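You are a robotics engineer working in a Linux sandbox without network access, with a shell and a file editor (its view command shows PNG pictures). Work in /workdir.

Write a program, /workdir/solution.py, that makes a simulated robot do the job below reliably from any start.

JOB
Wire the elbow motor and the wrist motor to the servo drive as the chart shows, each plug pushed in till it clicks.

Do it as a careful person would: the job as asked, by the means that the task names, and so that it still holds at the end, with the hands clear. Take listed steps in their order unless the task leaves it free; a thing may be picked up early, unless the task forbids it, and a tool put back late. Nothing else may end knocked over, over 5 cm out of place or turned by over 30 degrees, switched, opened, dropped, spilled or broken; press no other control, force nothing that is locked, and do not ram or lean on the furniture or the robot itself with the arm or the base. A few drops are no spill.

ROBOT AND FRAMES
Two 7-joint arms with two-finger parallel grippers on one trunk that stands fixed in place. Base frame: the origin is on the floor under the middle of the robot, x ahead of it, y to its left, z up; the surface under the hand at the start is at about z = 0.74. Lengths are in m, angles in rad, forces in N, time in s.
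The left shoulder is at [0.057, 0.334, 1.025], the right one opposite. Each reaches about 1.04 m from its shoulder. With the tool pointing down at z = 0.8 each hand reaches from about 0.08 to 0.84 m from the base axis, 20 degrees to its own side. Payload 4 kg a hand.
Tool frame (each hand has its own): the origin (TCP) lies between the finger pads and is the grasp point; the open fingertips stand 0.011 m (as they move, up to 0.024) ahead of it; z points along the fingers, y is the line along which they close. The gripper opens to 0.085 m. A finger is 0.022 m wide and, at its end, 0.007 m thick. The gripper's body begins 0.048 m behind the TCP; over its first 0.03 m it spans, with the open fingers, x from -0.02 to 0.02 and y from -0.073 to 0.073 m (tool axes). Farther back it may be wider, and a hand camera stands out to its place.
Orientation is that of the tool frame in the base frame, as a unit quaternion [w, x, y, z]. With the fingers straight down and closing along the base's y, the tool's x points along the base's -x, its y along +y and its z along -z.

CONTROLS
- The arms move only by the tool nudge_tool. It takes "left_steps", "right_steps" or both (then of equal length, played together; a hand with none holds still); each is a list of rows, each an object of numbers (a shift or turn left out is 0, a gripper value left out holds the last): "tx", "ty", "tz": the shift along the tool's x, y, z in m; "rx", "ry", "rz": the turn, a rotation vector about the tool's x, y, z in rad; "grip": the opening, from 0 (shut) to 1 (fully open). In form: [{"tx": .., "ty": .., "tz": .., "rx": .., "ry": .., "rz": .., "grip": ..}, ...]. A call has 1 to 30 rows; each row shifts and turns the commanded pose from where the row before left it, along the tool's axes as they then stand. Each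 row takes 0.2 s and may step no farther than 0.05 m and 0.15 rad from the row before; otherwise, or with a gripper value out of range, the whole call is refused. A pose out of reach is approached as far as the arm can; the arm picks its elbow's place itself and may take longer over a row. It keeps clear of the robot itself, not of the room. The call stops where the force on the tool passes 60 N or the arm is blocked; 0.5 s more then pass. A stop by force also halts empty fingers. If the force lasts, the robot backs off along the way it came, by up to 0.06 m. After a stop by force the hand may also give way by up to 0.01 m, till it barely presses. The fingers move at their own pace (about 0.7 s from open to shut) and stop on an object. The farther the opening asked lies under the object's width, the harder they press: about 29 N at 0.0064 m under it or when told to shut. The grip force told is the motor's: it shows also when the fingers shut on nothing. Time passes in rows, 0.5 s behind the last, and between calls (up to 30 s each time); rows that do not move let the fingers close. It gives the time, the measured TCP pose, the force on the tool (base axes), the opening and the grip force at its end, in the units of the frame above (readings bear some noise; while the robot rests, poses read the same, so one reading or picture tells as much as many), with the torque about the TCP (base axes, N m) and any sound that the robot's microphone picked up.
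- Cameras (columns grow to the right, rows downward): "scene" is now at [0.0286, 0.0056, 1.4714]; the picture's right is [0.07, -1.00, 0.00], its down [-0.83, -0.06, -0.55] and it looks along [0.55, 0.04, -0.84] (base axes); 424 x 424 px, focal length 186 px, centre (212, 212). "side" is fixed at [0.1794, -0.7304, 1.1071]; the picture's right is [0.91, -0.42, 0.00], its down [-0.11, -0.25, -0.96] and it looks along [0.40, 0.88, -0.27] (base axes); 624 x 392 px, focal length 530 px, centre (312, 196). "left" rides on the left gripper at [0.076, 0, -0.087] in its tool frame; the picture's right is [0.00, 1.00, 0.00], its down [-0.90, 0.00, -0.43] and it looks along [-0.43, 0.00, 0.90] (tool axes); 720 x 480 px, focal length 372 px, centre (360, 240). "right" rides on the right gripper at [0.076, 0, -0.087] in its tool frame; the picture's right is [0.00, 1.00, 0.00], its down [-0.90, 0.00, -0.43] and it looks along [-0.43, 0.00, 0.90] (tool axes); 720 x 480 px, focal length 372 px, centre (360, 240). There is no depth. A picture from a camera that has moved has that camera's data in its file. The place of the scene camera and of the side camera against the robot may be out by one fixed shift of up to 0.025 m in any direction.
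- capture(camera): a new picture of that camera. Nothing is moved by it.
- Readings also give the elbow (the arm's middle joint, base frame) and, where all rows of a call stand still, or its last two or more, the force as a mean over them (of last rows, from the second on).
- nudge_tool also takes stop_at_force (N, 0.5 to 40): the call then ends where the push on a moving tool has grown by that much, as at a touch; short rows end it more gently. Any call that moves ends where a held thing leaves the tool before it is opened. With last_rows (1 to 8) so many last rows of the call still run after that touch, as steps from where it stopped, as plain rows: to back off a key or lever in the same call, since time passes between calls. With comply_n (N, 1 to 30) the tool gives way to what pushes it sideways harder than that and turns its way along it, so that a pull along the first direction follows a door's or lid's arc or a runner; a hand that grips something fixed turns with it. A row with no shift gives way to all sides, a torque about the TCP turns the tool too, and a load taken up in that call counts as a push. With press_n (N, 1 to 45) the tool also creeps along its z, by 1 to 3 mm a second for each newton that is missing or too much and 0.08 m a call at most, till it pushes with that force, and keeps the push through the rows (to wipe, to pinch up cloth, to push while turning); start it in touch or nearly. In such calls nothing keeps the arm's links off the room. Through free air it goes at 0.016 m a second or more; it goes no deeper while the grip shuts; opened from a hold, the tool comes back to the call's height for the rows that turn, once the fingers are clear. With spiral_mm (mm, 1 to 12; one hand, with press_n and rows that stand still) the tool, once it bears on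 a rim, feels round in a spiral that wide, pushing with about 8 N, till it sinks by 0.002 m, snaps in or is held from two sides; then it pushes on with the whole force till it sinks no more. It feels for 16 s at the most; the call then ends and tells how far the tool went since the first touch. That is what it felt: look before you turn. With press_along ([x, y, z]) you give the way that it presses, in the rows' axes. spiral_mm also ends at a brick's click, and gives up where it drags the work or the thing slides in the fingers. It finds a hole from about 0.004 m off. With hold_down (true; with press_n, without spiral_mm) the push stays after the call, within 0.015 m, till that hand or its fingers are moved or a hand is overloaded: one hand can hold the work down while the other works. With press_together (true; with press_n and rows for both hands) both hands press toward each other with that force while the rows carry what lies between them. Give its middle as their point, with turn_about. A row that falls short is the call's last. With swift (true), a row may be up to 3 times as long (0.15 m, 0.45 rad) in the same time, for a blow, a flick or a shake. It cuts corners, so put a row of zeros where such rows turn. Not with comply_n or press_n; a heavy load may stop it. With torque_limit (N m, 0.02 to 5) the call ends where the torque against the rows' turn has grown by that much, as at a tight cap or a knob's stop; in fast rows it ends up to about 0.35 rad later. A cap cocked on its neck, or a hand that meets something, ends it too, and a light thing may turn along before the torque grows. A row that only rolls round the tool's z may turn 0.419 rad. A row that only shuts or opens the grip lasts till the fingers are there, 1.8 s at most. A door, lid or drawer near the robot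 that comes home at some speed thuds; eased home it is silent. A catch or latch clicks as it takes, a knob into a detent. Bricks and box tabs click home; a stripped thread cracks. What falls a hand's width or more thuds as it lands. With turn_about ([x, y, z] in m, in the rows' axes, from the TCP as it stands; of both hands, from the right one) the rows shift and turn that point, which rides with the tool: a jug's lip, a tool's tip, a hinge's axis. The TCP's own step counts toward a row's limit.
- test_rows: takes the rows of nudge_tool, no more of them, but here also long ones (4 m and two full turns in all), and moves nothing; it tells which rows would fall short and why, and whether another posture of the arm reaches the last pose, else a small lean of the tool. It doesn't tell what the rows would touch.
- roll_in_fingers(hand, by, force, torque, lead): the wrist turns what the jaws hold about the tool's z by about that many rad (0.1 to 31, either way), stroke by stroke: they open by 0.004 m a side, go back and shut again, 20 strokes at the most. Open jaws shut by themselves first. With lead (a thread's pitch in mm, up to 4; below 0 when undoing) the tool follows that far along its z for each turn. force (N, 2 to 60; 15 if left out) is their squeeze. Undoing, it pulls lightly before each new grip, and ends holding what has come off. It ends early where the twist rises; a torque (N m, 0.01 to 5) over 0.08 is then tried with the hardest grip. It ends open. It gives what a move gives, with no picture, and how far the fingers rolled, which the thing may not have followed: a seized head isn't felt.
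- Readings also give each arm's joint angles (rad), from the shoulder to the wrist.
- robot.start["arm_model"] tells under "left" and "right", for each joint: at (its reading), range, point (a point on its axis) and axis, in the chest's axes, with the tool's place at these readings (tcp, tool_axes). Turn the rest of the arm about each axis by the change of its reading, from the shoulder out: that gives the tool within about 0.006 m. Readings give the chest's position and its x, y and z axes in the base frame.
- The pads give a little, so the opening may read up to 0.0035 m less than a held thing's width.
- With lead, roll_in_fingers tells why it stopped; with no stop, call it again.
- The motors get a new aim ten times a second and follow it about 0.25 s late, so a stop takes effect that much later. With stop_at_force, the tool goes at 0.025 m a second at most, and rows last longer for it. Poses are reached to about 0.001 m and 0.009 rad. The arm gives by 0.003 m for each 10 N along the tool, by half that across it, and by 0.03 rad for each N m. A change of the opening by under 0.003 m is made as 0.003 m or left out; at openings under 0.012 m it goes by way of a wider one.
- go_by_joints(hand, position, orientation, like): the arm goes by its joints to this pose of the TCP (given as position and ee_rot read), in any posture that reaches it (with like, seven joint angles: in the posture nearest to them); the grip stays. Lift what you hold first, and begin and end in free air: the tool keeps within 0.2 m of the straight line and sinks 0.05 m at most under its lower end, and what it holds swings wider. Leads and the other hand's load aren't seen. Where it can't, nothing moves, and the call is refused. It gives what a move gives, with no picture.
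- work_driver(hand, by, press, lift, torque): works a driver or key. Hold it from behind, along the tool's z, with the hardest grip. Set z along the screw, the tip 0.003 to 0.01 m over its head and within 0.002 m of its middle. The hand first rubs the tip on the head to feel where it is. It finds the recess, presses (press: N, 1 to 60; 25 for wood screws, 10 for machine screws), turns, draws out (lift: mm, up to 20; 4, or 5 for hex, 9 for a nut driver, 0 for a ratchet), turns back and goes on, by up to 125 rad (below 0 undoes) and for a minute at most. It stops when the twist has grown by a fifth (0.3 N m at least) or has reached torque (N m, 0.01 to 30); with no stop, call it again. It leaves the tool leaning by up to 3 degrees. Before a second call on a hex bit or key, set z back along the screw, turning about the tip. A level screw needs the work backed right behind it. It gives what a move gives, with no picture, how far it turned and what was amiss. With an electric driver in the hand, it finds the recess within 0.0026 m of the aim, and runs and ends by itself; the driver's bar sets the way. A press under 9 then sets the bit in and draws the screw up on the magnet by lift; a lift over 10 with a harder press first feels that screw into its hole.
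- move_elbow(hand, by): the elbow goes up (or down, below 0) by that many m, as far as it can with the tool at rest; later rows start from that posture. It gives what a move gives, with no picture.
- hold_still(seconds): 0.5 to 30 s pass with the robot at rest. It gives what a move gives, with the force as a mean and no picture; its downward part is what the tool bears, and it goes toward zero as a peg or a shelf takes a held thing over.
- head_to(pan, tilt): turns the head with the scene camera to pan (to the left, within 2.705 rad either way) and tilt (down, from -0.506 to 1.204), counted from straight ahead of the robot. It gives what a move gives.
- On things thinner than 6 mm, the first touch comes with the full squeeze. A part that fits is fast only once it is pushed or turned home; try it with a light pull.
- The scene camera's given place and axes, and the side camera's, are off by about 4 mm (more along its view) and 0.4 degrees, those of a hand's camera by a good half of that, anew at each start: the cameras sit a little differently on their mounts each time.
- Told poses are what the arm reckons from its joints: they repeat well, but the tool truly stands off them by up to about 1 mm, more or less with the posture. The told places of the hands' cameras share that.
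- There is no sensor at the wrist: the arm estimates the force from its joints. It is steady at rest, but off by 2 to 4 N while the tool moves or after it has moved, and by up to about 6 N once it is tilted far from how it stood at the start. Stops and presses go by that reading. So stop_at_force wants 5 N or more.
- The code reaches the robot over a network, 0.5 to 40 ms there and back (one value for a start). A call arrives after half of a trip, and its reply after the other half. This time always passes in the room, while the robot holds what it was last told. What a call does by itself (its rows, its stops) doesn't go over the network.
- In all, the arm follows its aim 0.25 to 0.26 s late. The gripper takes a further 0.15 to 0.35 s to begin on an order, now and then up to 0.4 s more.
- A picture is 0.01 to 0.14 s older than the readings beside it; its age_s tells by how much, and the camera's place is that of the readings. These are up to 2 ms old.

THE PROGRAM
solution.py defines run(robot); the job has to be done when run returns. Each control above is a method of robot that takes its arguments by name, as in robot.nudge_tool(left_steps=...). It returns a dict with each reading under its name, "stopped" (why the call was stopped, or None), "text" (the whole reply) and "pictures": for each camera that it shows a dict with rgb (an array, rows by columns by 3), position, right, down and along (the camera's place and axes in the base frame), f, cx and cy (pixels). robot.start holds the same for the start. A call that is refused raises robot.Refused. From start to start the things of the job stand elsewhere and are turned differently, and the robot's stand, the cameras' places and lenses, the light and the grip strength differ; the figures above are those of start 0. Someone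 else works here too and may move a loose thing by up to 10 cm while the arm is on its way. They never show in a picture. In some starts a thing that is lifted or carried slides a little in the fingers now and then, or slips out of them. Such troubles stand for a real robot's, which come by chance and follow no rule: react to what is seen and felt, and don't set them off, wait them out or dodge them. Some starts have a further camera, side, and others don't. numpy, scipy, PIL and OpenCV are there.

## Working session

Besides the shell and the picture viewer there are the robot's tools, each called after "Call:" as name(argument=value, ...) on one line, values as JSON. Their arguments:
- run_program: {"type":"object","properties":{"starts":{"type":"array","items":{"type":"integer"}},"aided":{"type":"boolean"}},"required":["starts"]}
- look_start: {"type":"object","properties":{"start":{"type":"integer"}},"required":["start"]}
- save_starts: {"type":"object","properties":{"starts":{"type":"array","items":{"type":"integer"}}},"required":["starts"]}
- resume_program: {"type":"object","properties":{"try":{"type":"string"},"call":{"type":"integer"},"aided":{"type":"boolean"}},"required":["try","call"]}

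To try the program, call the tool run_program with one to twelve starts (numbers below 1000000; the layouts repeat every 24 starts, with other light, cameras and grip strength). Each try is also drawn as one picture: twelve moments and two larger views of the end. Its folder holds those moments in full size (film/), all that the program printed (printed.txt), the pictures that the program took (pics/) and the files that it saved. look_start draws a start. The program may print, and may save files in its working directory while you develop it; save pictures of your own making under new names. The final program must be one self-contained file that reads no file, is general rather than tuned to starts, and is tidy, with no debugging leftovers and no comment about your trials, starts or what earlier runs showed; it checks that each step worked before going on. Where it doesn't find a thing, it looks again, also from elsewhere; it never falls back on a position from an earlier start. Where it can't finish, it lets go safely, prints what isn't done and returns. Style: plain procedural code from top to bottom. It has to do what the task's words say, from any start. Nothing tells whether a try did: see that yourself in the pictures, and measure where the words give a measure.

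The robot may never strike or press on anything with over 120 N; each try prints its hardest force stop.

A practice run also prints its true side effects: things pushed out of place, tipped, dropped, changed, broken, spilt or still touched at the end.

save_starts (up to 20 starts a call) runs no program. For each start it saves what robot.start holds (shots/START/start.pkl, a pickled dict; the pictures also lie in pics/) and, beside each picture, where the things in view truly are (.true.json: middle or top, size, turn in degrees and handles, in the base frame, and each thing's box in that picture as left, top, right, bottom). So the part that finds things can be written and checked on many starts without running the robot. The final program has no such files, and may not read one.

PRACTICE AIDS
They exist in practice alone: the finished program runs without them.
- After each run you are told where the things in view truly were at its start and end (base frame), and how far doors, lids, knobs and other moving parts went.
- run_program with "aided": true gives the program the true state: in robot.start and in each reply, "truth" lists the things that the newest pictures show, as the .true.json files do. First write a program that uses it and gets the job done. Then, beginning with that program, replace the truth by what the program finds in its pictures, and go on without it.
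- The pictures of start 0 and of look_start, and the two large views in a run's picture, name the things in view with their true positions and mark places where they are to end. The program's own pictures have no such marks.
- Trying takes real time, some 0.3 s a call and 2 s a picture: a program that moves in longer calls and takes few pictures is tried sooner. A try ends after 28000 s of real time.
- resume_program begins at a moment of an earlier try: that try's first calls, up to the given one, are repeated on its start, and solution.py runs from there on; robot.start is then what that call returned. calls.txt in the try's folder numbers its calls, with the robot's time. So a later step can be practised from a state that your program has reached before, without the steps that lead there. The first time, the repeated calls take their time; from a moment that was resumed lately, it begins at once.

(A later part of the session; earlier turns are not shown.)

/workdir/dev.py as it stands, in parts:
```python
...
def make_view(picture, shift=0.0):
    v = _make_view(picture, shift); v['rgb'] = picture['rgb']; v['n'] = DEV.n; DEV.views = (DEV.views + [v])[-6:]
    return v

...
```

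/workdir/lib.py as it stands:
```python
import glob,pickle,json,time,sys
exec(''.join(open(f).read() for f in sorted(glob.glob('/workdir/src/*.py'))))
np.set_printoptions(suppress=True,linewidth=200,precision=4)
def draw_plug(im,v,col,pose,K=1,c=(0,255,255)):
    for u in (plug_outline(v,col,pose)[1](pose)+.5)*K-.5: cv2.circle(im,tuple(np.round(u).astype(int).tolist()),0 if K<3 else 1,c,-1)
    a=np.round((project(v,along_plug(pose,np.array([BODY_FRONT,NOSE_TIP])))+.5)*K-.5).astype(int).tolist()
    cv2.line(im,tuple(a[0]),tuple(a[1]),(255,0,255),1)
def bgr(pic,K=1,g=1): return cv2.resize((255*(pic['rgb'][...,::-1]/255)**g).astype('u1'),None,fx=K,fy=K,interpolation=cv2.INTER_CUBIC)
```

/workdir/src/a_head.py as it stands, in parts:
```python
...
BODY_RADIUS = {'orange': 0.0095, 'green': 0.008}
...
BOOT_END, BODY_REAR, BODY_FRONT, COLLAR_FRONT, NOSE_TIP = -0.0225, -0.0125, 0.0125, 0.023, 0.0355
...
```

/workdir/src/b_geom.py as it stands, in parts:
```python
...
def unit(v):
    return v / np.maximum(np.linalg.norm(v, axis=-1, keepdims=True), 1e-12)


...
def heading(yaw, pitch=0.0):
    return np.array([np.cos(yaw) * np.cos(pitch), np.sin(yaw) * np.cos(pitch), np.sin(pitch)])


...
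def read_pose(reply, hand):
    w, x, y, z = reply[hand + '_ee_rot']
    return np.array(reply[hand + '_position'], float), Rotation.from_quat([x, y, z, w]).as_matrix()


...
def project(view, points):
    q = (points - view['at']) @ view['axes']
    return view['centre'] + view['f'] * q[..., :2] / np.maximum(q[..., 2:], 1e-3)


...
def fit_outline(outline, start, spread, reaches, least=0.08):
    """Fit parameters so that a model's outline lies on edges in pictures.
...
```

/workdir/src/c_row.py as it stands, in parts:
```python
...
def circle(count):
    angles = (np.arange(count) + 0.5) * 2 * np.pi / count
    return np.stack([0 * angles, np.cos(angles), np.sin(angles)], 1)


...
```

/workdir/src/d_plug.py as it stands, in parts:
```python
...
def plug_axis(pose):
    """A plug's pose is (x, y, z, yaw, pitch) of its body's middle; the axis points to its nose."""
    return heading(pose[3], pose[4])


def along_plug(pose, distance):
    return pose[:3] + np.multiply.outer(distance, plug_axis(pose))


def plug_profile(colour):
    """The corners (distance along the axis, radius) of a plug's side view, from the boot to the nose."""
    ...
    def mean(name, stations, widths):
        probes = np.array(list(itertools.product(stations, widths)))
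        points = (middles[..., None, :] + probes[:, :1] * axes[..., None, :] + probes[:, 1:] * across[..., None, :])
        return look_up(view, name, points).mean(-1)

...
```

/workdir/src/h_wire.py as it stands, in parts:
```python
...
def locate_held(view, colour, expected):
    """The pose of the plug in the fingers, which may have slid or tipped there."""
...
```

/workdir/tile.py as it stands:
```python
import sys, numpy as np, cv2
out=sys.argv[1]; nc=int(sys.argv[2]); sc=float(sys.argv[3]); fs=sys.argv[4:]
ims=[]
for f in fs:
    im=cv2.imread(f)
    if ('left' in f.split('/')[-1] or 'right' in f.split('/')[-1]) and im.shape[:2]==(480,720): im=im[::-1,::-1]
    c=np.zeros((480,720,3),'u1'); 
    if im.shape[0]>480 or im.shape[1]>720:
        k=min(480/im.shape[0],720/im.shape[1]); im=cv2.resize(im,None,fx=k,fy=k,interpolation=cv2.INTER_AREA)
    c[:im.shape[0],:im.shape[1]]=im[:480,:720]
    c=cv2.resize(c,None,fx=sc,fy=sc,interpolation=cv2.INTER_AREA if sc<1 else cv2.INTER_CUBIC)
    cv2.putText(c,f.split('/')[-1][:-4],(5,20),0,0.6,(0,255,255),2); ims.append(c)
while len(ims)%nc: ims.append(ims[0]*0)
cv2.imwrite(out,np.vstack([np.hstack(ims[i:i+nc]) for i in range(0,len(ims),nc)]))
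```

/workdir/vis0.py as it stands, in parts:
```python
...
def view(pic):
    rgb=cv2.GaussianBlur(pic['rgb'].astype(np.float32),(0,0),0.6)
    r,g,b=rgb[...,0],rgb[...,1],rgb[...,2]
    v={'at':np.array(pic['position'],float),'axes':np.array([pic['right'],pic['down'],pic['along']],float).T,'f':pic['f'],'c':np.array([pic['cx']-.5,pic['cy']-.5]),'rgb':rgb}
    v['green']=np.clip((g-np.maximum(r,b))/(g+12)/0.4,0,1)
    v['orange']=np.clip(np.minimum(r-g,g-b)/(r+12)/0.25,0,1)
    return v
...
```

View /workdir/v/a.png

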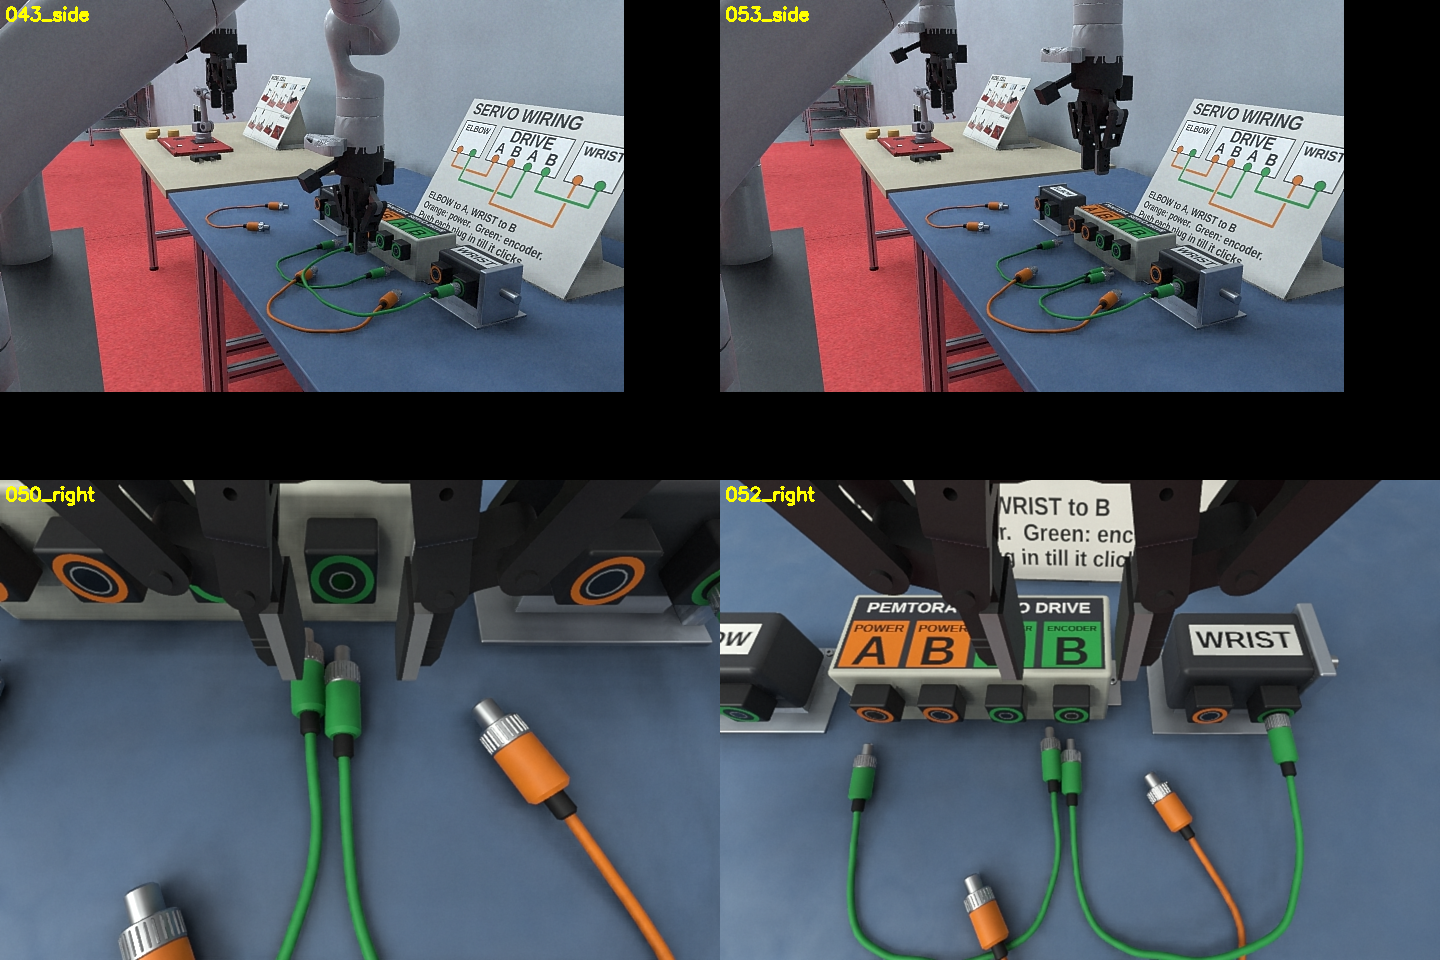

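```bash
cd /workdir && cat >> lib.py <<'EOF'
import os
def load_run(run):
    """list of (n, camera, reply, picture, truth), and the cameras' errors"""
    d=glob.glob(f'/workdir/runs/{run:03d}_*')[0]
    L=pickle.load(open(d+'/log.pkl','rb'))
    fs=[f for f in sorted(glob.glob(d+'/pics/*.png'),key=lambda f:int(os.path.basename(f).split('_')[0])) if not os.path.basename(f).startswith('000')]
    fs=fs[len(fs)-len(L):]
    out=[]
    for (n,c,r,pic,T),f in zip(L,fs):
        assert c in f,(c,f)
        out.append((n,c,r,dict(pic,file=f),T))
    line=[l for l in open(d+'/printed.txt') if l.startswith('ROW')]
    E={h:np.array(v)/1e3 for h,v in eval(line[0][line[0].index('{'):]).items()} if line else None
    row=np.array(line[0][5:line[0].index(']')].split(),float) if line else None
    return out,E,row
def view_of(e,E):
    n,c,r,pic,T=e; pic['rgb']=cv2.imread(pic['file'])[...,::-1]
    return make_view(pic,read_pose(r,c)[1]@E[c])
def true_held(e):
    n,c,r,pic,T=e; p,R=read_pose(r,c)
    if not T or not 0.013<r[c+'_gripper_width']<0.021: return None
    t=min([t for t in T if 'plug' in t['name']],key=lambda t:np.linalg.norm(p+R@[0,0,.017]-t['centre']))
    pitch=np.radians(90-t['tilt']); yaw=np.radians(t['yaw']+90)
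    return t['name'].split()[0],t
EOF
cat > t11.py <<'EOF'
from lib import *
L,E,row=load_run(8); ims=[]
for e in L:
    if e[0] in (14,51,53,57,74,126,191,255):
        v=view_of(e,E); col,t=true_held(e); p,R=read_pose(e[2],e[1]); print(e[0],t)
        pose,sh=locate_held(v,col,np.array([*(p+R@[0,0,.018]),0,0]))
        im=bgr(e[3],4,.6); a=im.copy(); draw_plug(im,v,col,pose,4)
        ims.append(np.vstack([x[::-1,::-1][330:880,1320:1560] for x in (a,im)]))
cv2.imwrite('v/a.png',np.hstack(ims))
EOF
python3 t11.py
```

```text
14 {'name': 'orange plug', 'centre': [0.534, -0.044, 0.79], 'size': [0.019, 0.019, 0.058], 'yaw': -90.0, 'tilt': 90, 'foot_top_z': [0.781, 0.8]}
51 {'name': 'green plug', 'centre': [0.533, -0.142, 0.79], 'size': [0.016, 0.016, 0.058], 'yaw': -89.0, 'tilt': 90, 'foot_top_z': [0.782, 0.799]}
53 {'name': 'green plug', 'centre': [0.534, -0.145, 0.795], 'size': [0.016, 0.016, 0.058], 'yaw': -90.0, 'tilt': 85, 'foot_top_z': [0.784, 0.806]}
57 {'name': 'green plug', 'centre': [0.529, -0.143, 0.798], 'size': [0.016, 0.016, 0.058], 'yaw': -91.0, 'tilt': 88, 'foot_top_z': [0.788, 0.807]}
74 {'name': 'green plug', 'centre': [0.533, 0.061, 0.789], 'size': [0.016, 0.016, 0.058], 'yaw': -90.0, 'tilt': 90, 'foot_top_z': [0.778, 0.799]}
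126 {'name': 'green plug', 'centre': [0.533, -0.192, 0.79], 'size': [0.016, 0.016, 0.058], 'yaw': -89.0, 'tilt': 90, 'foot_top_z': [0.782, 0.798]}
191 {'name': 'green plug', 'centre': [0.533, -0.193, 0.791], 'size': [0.016, 0.016, 0.058], 'yaw': -90.0, 'tilt': 90, 'foot_top_z': [0.782, 0.8]}
255 {'name': 'green plug', 'centre': [0.534, -0.194, 0.79], 'size': [0.016, 0.016, 0.058], 'yaw': -89.0, 'tilt': 90, 'foot_top_z': [0.78, 0.8]}
```

View /workdir/v/a.png

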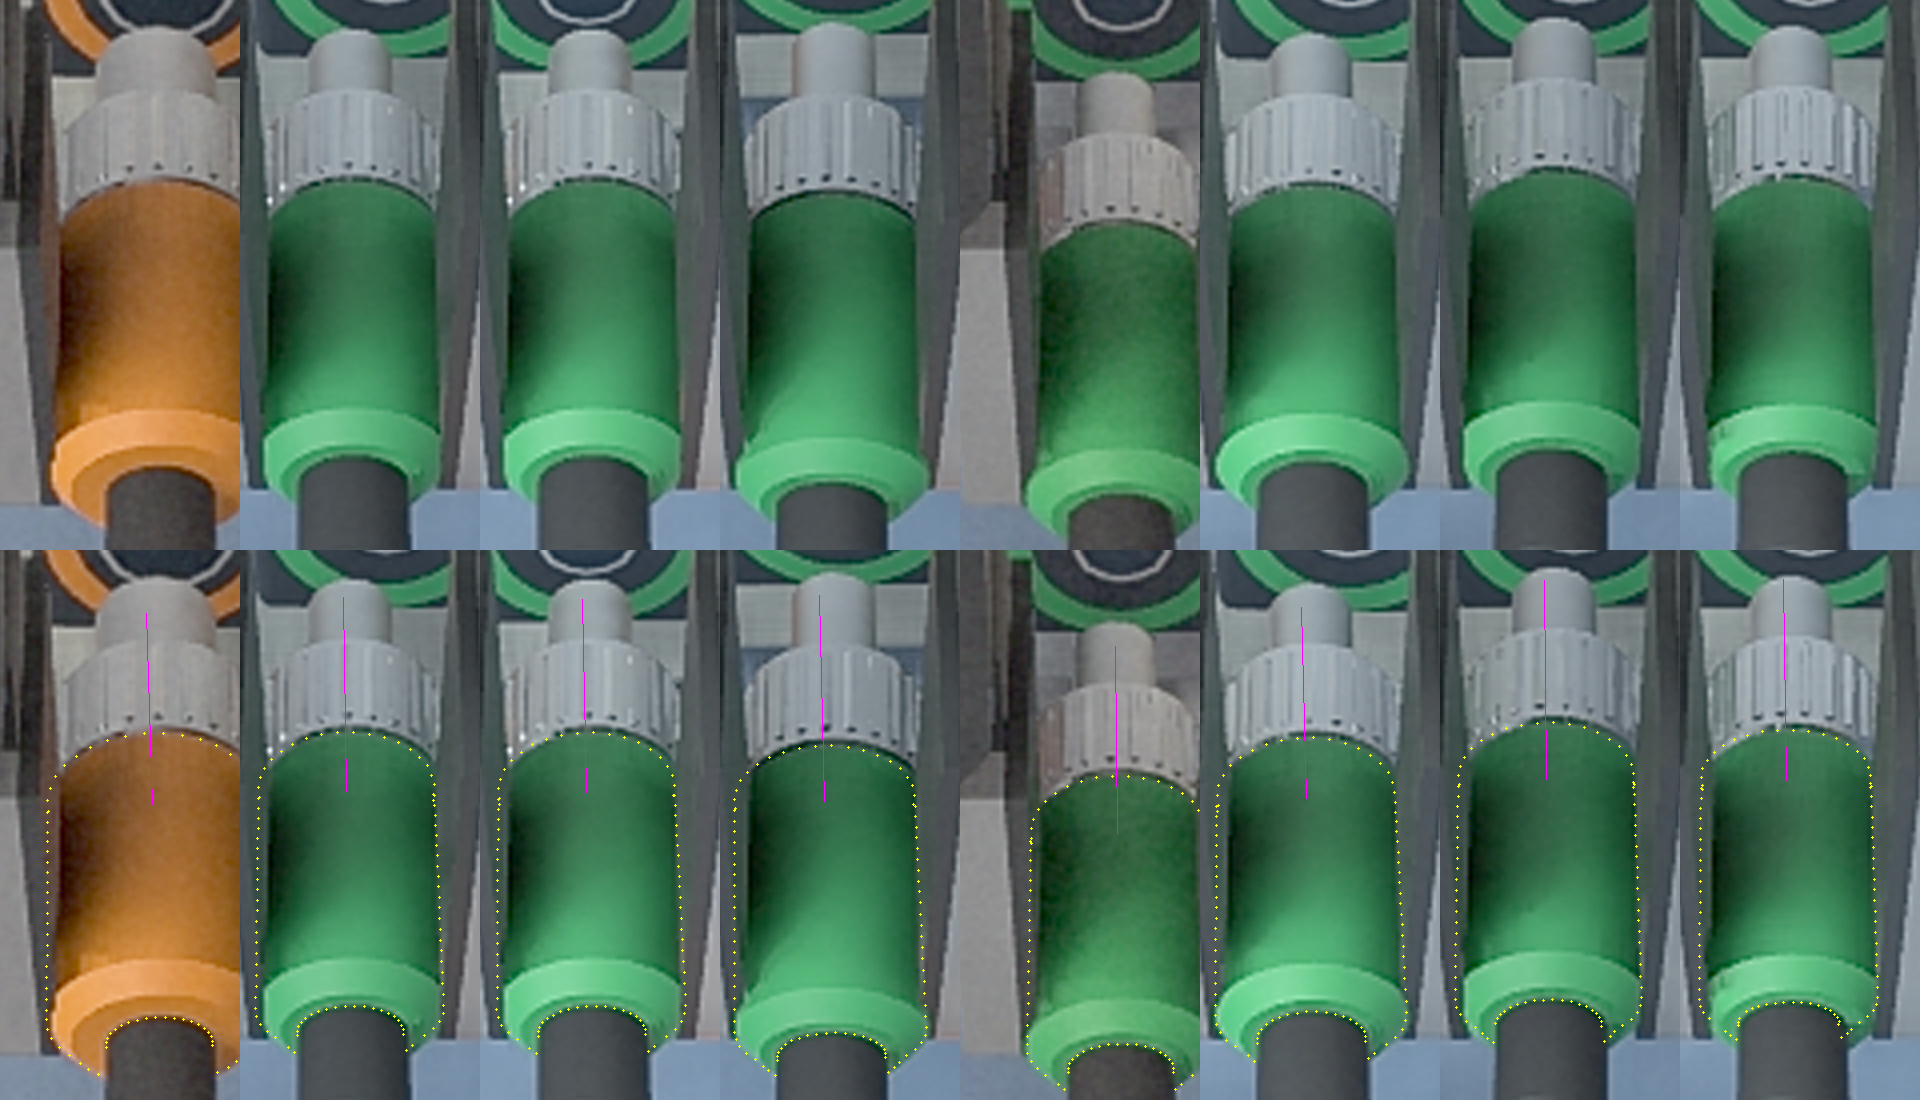

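```bash
cd /workdir && cat > t12.py <<'EOF'
from lib import *
def part(view, colour, pose, pixels):
    rays = unit(np.c_[(pixels - view['centre']) / view['f'], np.ones(len(pixels))] @ view['axes'].T)
    eye, axis = view['at'] - pose[:3], plug_axis(pose)
    depths = np.linalg.norm(eye) + np.arange(-0.035, 0.045, 0.0002)
    s = eye @ axis + np.outer(rays @ axis, depths)
    squared = eye @ eye + np.outer(2 * rays @ eye, depths) + depths ** 2 - s ** 2
    inside = squared < np.interp(s, *plug_profile(colour).T, 0, 0) ** 2
    first = s[np.arange(len(s)), inside.argmax(1)]
    return np.where(inside.any(1), 1 + (first >= BODY_REAR) + (first > BODY_FRONT), 0)
def pts(view, colour, pose):
    left = heading(pose[3] + np.pi / 2)
    axes = np.array([plug_axis(pose), left, np.cross(plug_axis(pose), left)])
    profile, rim = plug_profile(colour), circle(36)
    rims = (rim * profile[:, 1, None, None] + profile[:, 0, None, None] * [1, 0, 0]).reshape(-1, 3)
    flank = np.vstack([np.linspace(profile[k], profile[k + 1], count + 2)[1:-1] for k, count in ((1, 8), (4, 20), (6, 8), (8, 8))])
    eye = (axes @ (view['at'] - pose[:3]))[1:]
    flanks = []
    for side in (1, -1):
        angles = np.arctan2(eye[1], eye[0]) + side * np.arccos(np.minimum(flank[:, 1] / np.hypot(*eye), 1))
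        flanks.append(np.c_[flank[:, 0], flank[:, 1] * np.cos(angles), flank[:, 1] * np.sin(angles)])
    tangents = np.vstack([np.tile(rim[:, [0, 2, 1]] * [0, 1, -1], (len(profile), 1)), np.tile([1, 0, 0], (2 * len(flank), 1))])
    loc=np.vstack([rims] + flanks)
    return pose[:3] + loc @ axes, tangents @ axes, loc
def outline(view, colour, pose, whole, margin):
    points, tangents, loc = pts(view, colour, pose)
    pixels = project(view, points)
    along = unit(project(view, points + 1e-4 * tangents) - pixels)
    normals = np.stack([along[:, 1], -along[:, 0]], 1)
    gap = 0.00012 * view['f'] / np.linalg.norm(pose[:3] - view['at'])
    behind, ahead = (part(view, colour, pose, pixels + k * gap * normals) for k in (-1, 1))
    seen = (behind != ahead) & (loc[:,0] > BOOT_END + 0.0025) & (np.abs(loc[:,1])<BODY_RADIUS[colour]-margin)
    body = (behind == 2) | (ahead == 2)
    groups = [(colour + ' edge', seen & body, behind == 2), ('light', seen & ~body, (behind == 3) | (ahead == 1))]
    return [(view[name], lambda p, keep=keep: project(view, pts(view, colour, p)[0][keep]), (normals * np.where(falls, 1, -1)[:, None])[keep]) for name, keep, falls in groups[:1 + whole]]
if __name__=='__main__':
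  L,E,row=load_run(8)
  R={}
  for e in L:
    th=true_held(e)
    if not th: continue
    v=view_of(e,E); col,t=th; p,Rt=read_pose(e[2],e[1])
    tp=np.radians(90-t['tilt'])*np.sign(-Rt[0,2]*-1 if abs(Rt[0,2])>.01 else -1)
    tp=-np.radians(90-t['tilt'])
    true=np.array([*(np.array(t['centre'])-.0065*heading(0,tp)),np.radians(t['yaw']+90),tp])
    for name,(whole,margin,spread) in dict(a=(0,.0012,[.004,.004,.004,.02,.1]),b=(1,.0012,[.004,.004,.004,.02,.1]),c=(1,.002,[.004,.004,.004,.02,.1])).items():
        q,sh=fit_outline(lambda now:outline(v,col,now,whole,margin),true,spread,(5,3,2,2))
        R.setdefault((name,e[1],col),[]).append([*(q-true)[:3]*1e3,*np.degrees(q-true)[3:],*(along_plug(q,NOSE_TIP)-along_plug(true,NOSE_TIP))*1e3,sh])
  for k in sorted(R): a=np.array(R[k]); print(k,len(a),a.mean(0).round(2),a.std(0).round(2))
EOF
python3 t12.py
```

```text
('a', 'left', 'green') 4 [ 0.04 -0.41 -0.04  0.02  0.08  0.04 -0.39  0.01  0.94] [0.34 0.4  0.37 0.08 0.33 0.34 0.4  0.37 0.01]
('a', 'left', 'orange') 3 [ 0.21 -0.28 -0.07  0.18  0.46  0.21 -0.16  0.21  1.  ] [0.14 0.03 0.19 0.14 0.11 0.14 0.06 0.25 0.  ]
('a', 'right', 'green') 34 [ 0.27 -0.99  0.14 -0.24 -0.06  0.27 -1.14  0.1   0.93] [0.43 0.39 0.31 0.51 0.49 0.44 0.42 0.39 0.07]
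('a', 'right', 'orange') 6 [ 0.24 -0.93  0.01 -0.15  0.69  0.25 -1.02  0.44  0.98] [0.26 0.34 0.33 0.19 0.34 0.25 0.38 0.32 0.01]
('b', 'left', 'green') 4 [ 0.53 -0.55 -0.59 -0.44  1.31  0.53 -0.82  0.22  0.93] [0.34 0.41 0.32 0.21 0.09 0.34 0.49 0.35 0.02]
('b', 'left', 'orange') 3 [ 0.39 -0.18 -0.13  0.6   1.95  0.38  0.19  1.08  0.8 ] [0.15 0.03 0.23 0.29 0.23 0.15 0.2  0.28 0.01]
('b', 'right', 'green') 34 [ 0.7  -1.01 -0.29 -0.41  1.21  0.72 -1.26  0.46  0.84] [0.48 0.43 0.62 0.92 0.63 0.52 0.73 0.34 0.08]
('b', 'right', 'orange') 6 [ 0.41 -0.85 -0.05  0.08  1.85  0.4  -0.8   1.09  0.87] [0.25 0.36 0.34 0.29 0.32 0.25 0.45 0.31 0.03]
('c', 'left', 'green') 4 [ 0.58 -0.56 -0.65 -0.46  1.32  0.57 -0.85  0.17  0.92] [0.3  0.41 0.26 0.22 0.12 0.3  0.5  0.32 0.03]
('c', 'left', 'orange') 3 [ 0.34 -0.18  0.01  0.58  1.84  0.32  0.18  1.15  0.8 ] [0.23 0.03 0.32 0.33 0.07 0.23 0.23 0.34 0.03]
('c', 'right', 'green') 34 [ 0.68 -1.   -0.23 -0.37  1.18  0.7  -1.23  0.5   0.83] [0.47 0.44 0.63 0.86 0.63 0.5  0.7  0.38 0.08]
('c', 'right', 'orange') 6 [ 0.43 -0.85 -0.06  0.07  1.85  0.42 -0.81  1.09  0.89] [0.22 0.35 0.34 0.29 0.35 0.22 0.45 0.29 0.03]
```

```bash
cd /workdir && cat > t13.py <<'EOF'
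from t12 import *
L,E,row=load_run(8)
R={}
for e in L:
    th=true_held(e)
    if not th: continue
    v=view_of(e,E); col,t=th; p,Rt=read_pose(e[2],e[1])
    tp=-np.radians(90-t['tilt'])
    true=np.array([*(np.array(t['centre'])-.0065*heading(0,tp)),np.radians(t['yaw']+90),tp])
    ray=unit(true[:3]-v['at'])
    for name,(whole,margin,spread) in dict(a=(0,.0012,[.006,.004,.006,.02,.2]),b=(1,.0012,[.006,.004,.006,.02,.2])).items():
      for k in (-1,1):
        st=true+np.r_[k*.005*ray,0,k*.07]
        q,sh=fit_outline(lambda now:outline(v,col,now,whole,margin),st,spread,(5,3,2,2))
        R.setdefault((name,k,e[1],col),[]).append([*(q-true)[:3]*1e3,*np.degrees(q-true)[3:],*(along_plug(q,NOSE_TIP)-along_plug(true,NOSE_TIP))*1e3,sh])
for k in sorted(R): a=np.array(R[k]); print(k,len(a),a.mean(0).round(2),a.std(0).round(2))
for e in L[-2:]: print([ (t['name'],t.get('corners'),t['centre']) for t in e[4] if 'lead' in t['name']])
EOF
python3 t13.py; python3 tile.py v/a.png 2 1 runs/008_start9/film/*side* 2>/dev/null; ls runs/008_start9/film
```

```text
('a', -1, 'left', 'green') 4 [-0.08 -0.41  0.11 -0.05 -0.11 -0.08 -0.45  0.04  0.95] [0.34 0.41 0.35 0.12 0.51 0.34 0.45 0.4  0.01]
('a', -1, 'left', 'orange') 3 [ 0.17 -0.27 -0.01  0.22  0.45  0.17 -0.13  0.27  1.  ] [0.12 0.03 0.24 0.12 0.06 0.12 0.06 0.25 0.  ]
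('a', -1, 'right', 'green') 34 [ 0.11 -0.99  0.4  -0.22 -0.22  0.11 -1.12  0.27  0.93] [0.45 0.39 0.58 0.49 0.37 0.46 0.41 0.53 0.06]
('a', -1, 'right', 'orange') 6 [ 0.16 -0.94  0.12 -0.2   0.58  0.16 -1.06  0.48  0.98] [0.27 0.34 0.3  0.21 0.36 0.26 0.39 0.34 0.01]
('a', 1, 'left', 'green') 4 [ 0.21 -0.43 -0.28 -0.06  0.25  0.21 -0.46 -0.12  0.94] [0.41 0.41 0.42 0.11 0.4  0.41 0.46 0.37 0.01]
('a', 1, 'left', 'orange') 3 [ 0.33 -0.28 -0.22  0.23  0.65  0.33 -0.14  0.18  1.  ] [0.13 0.03 0.21 0.16 0.15 0.12 0.09 0.3  0.  ]
('a', 1, 'right', 'green') 34 [ 0.5  -1.   -0.2  -0.26  0.22  0.52 -1.16 -0.06  0.94] [0.41 0.39 0.3  0.54 0.46 0.41 0.43 0.35 0.07]
('a', 1, 'right', 'orange') 6 [ 0.28 -0.93 -0.04 -0.16  0.75  0.28 -1.03  0.42  0.98] [0.25 0.34 0.35 0.19 0.22 0.25 0.38 0.32 0.02]
('b', -1, 'left', 'green') 4 [ 0.46 -0.55 -0.49 -0.46  1.24  0.45 -0.84  0.28  0.93] [0.34 0.42 0.29 0.23 0.11 0.34 0.52 0.35 0.02]
('b', -1, 'left', 'orange') 3 [ 0.32 -0.18 -0.04  0.58  1.91  0.31  0.18  1.14  0.79] [0.16 0.04 0.19 0.31 0.24 0.16 0.22 0.28 0.02]
('b', -1, 'right', 'green') 34 [ 0.57 -1.01 -0.08 -0.42  1.09  0.58 -1.27  0.6   0.84] [0.53 0.43 0.78 0.94 0.68 0.57 0.74 0.46 0.08]
('b', -1, 'right', 'orange') 6 [ 0.31 -0.85  0.1   0.07  1.75  0.3  -0.81  1.18  0.87] [0.2  0.36 0.36 0.29 0.36 0.2  0.46 0.3  0.02]
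('b', 1, 'left', 'green') 4 [ 0.71 -0.56 -0.86 -0.43  1.48  0.71 -0.83  0.06  0.93] [0.35 0.42 0.38 0.2  0.11 0.35 0.49 0.39 0.02]
('b', 1, 'left', 'orange') 3 [ 0.5  -0.2  -0.28  0.52  2.07  0.48  0.12  1.01  0.8 ] [0.12 0.05 0.18 0.34 0.27 0.11 0.25 0.24 0.02]
('b', 1, 'right', 'green') 34 [ 0.94 -0.99 -0.62 -0.32  1.53  0.97 -1.19  0.33  0.84] [0.45 0.44 0.53 0.75 0.8  0.49 0.64 0.47 0.09]
('b', 1, 'right', 'orange') 6 [ 0.46 -0.85 -0.13  0.07  1.91  0.45 -0.81  1.05  0.87] [0.24 0.36 0.3  0.29 0.3  0.24 0.45 0.29 0.03]
[('orange lead', [[0.435, 0.086, 0.776], [0.445, -0.027, 0.78], [0.531, -0.045, 0.792], [0.531, 0.11, 0.792]], [0.462, 0.032, 0.781]), ('green lead', [[0.457, 0.034, 0.777], [0.451, -0.109, 0.772], [0.53, -0.144, 0.788], [0.531, 0.06, 0.791]], [0.469, -0.042, 0.778]), ('orange lead', [[0.382, -0.205, 0.743], [0.443, -0.299, 0.766], [0.531, -0.299, 0.788], [0.467, -0.157, 0.749]], [0.432, -0.244, 0.757]), ('green lead', [[0.417, -0.216, 0.745], [0.437, -0.336, 0.775], [0.531, -0.349, 0.791], [0.498, -0.174, 0.747]], [0.448, -0.274, 0.763])]
[('orange lead', [[0.435, 0.086, 0.776], [0.445, -0.027, 0.78], [0.531, -0.045, 0.792], [0.531, 0.11, 0.792]], [0.462, 0.032, 0.781]), ('green lead', [[0.457, 0.034, 0.777], [0.451, -0.109, 0.772], [0.53, -0.144, 0.788], [0.531, 0.06, 0.791]], [0.469, -0.042, 0.778]), ('orange lead', [[0.382, -0.205, 0.743], [0.443, -0.299, 0.766], [0.531, -0.299, 0.788], [0.467, -0.157, 0.749]], [0.432, -0.244, 0.757]), ('green lead', [[0.417, -0.216, 0.745], [0.437, -0.336, 0.775], [0.531, -0.349, 0.791], [0.498, -0.174, 0.747]], [0.448, -0.274, 0.763])]
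00_0s.png
01_26s.png
02_42s.png
03_68s.png
04_93s.png
05_117s.png
06_140s.png
07_181s.png
08_230s.png
09_288s.png
10_341s.png
11_411s.png
```

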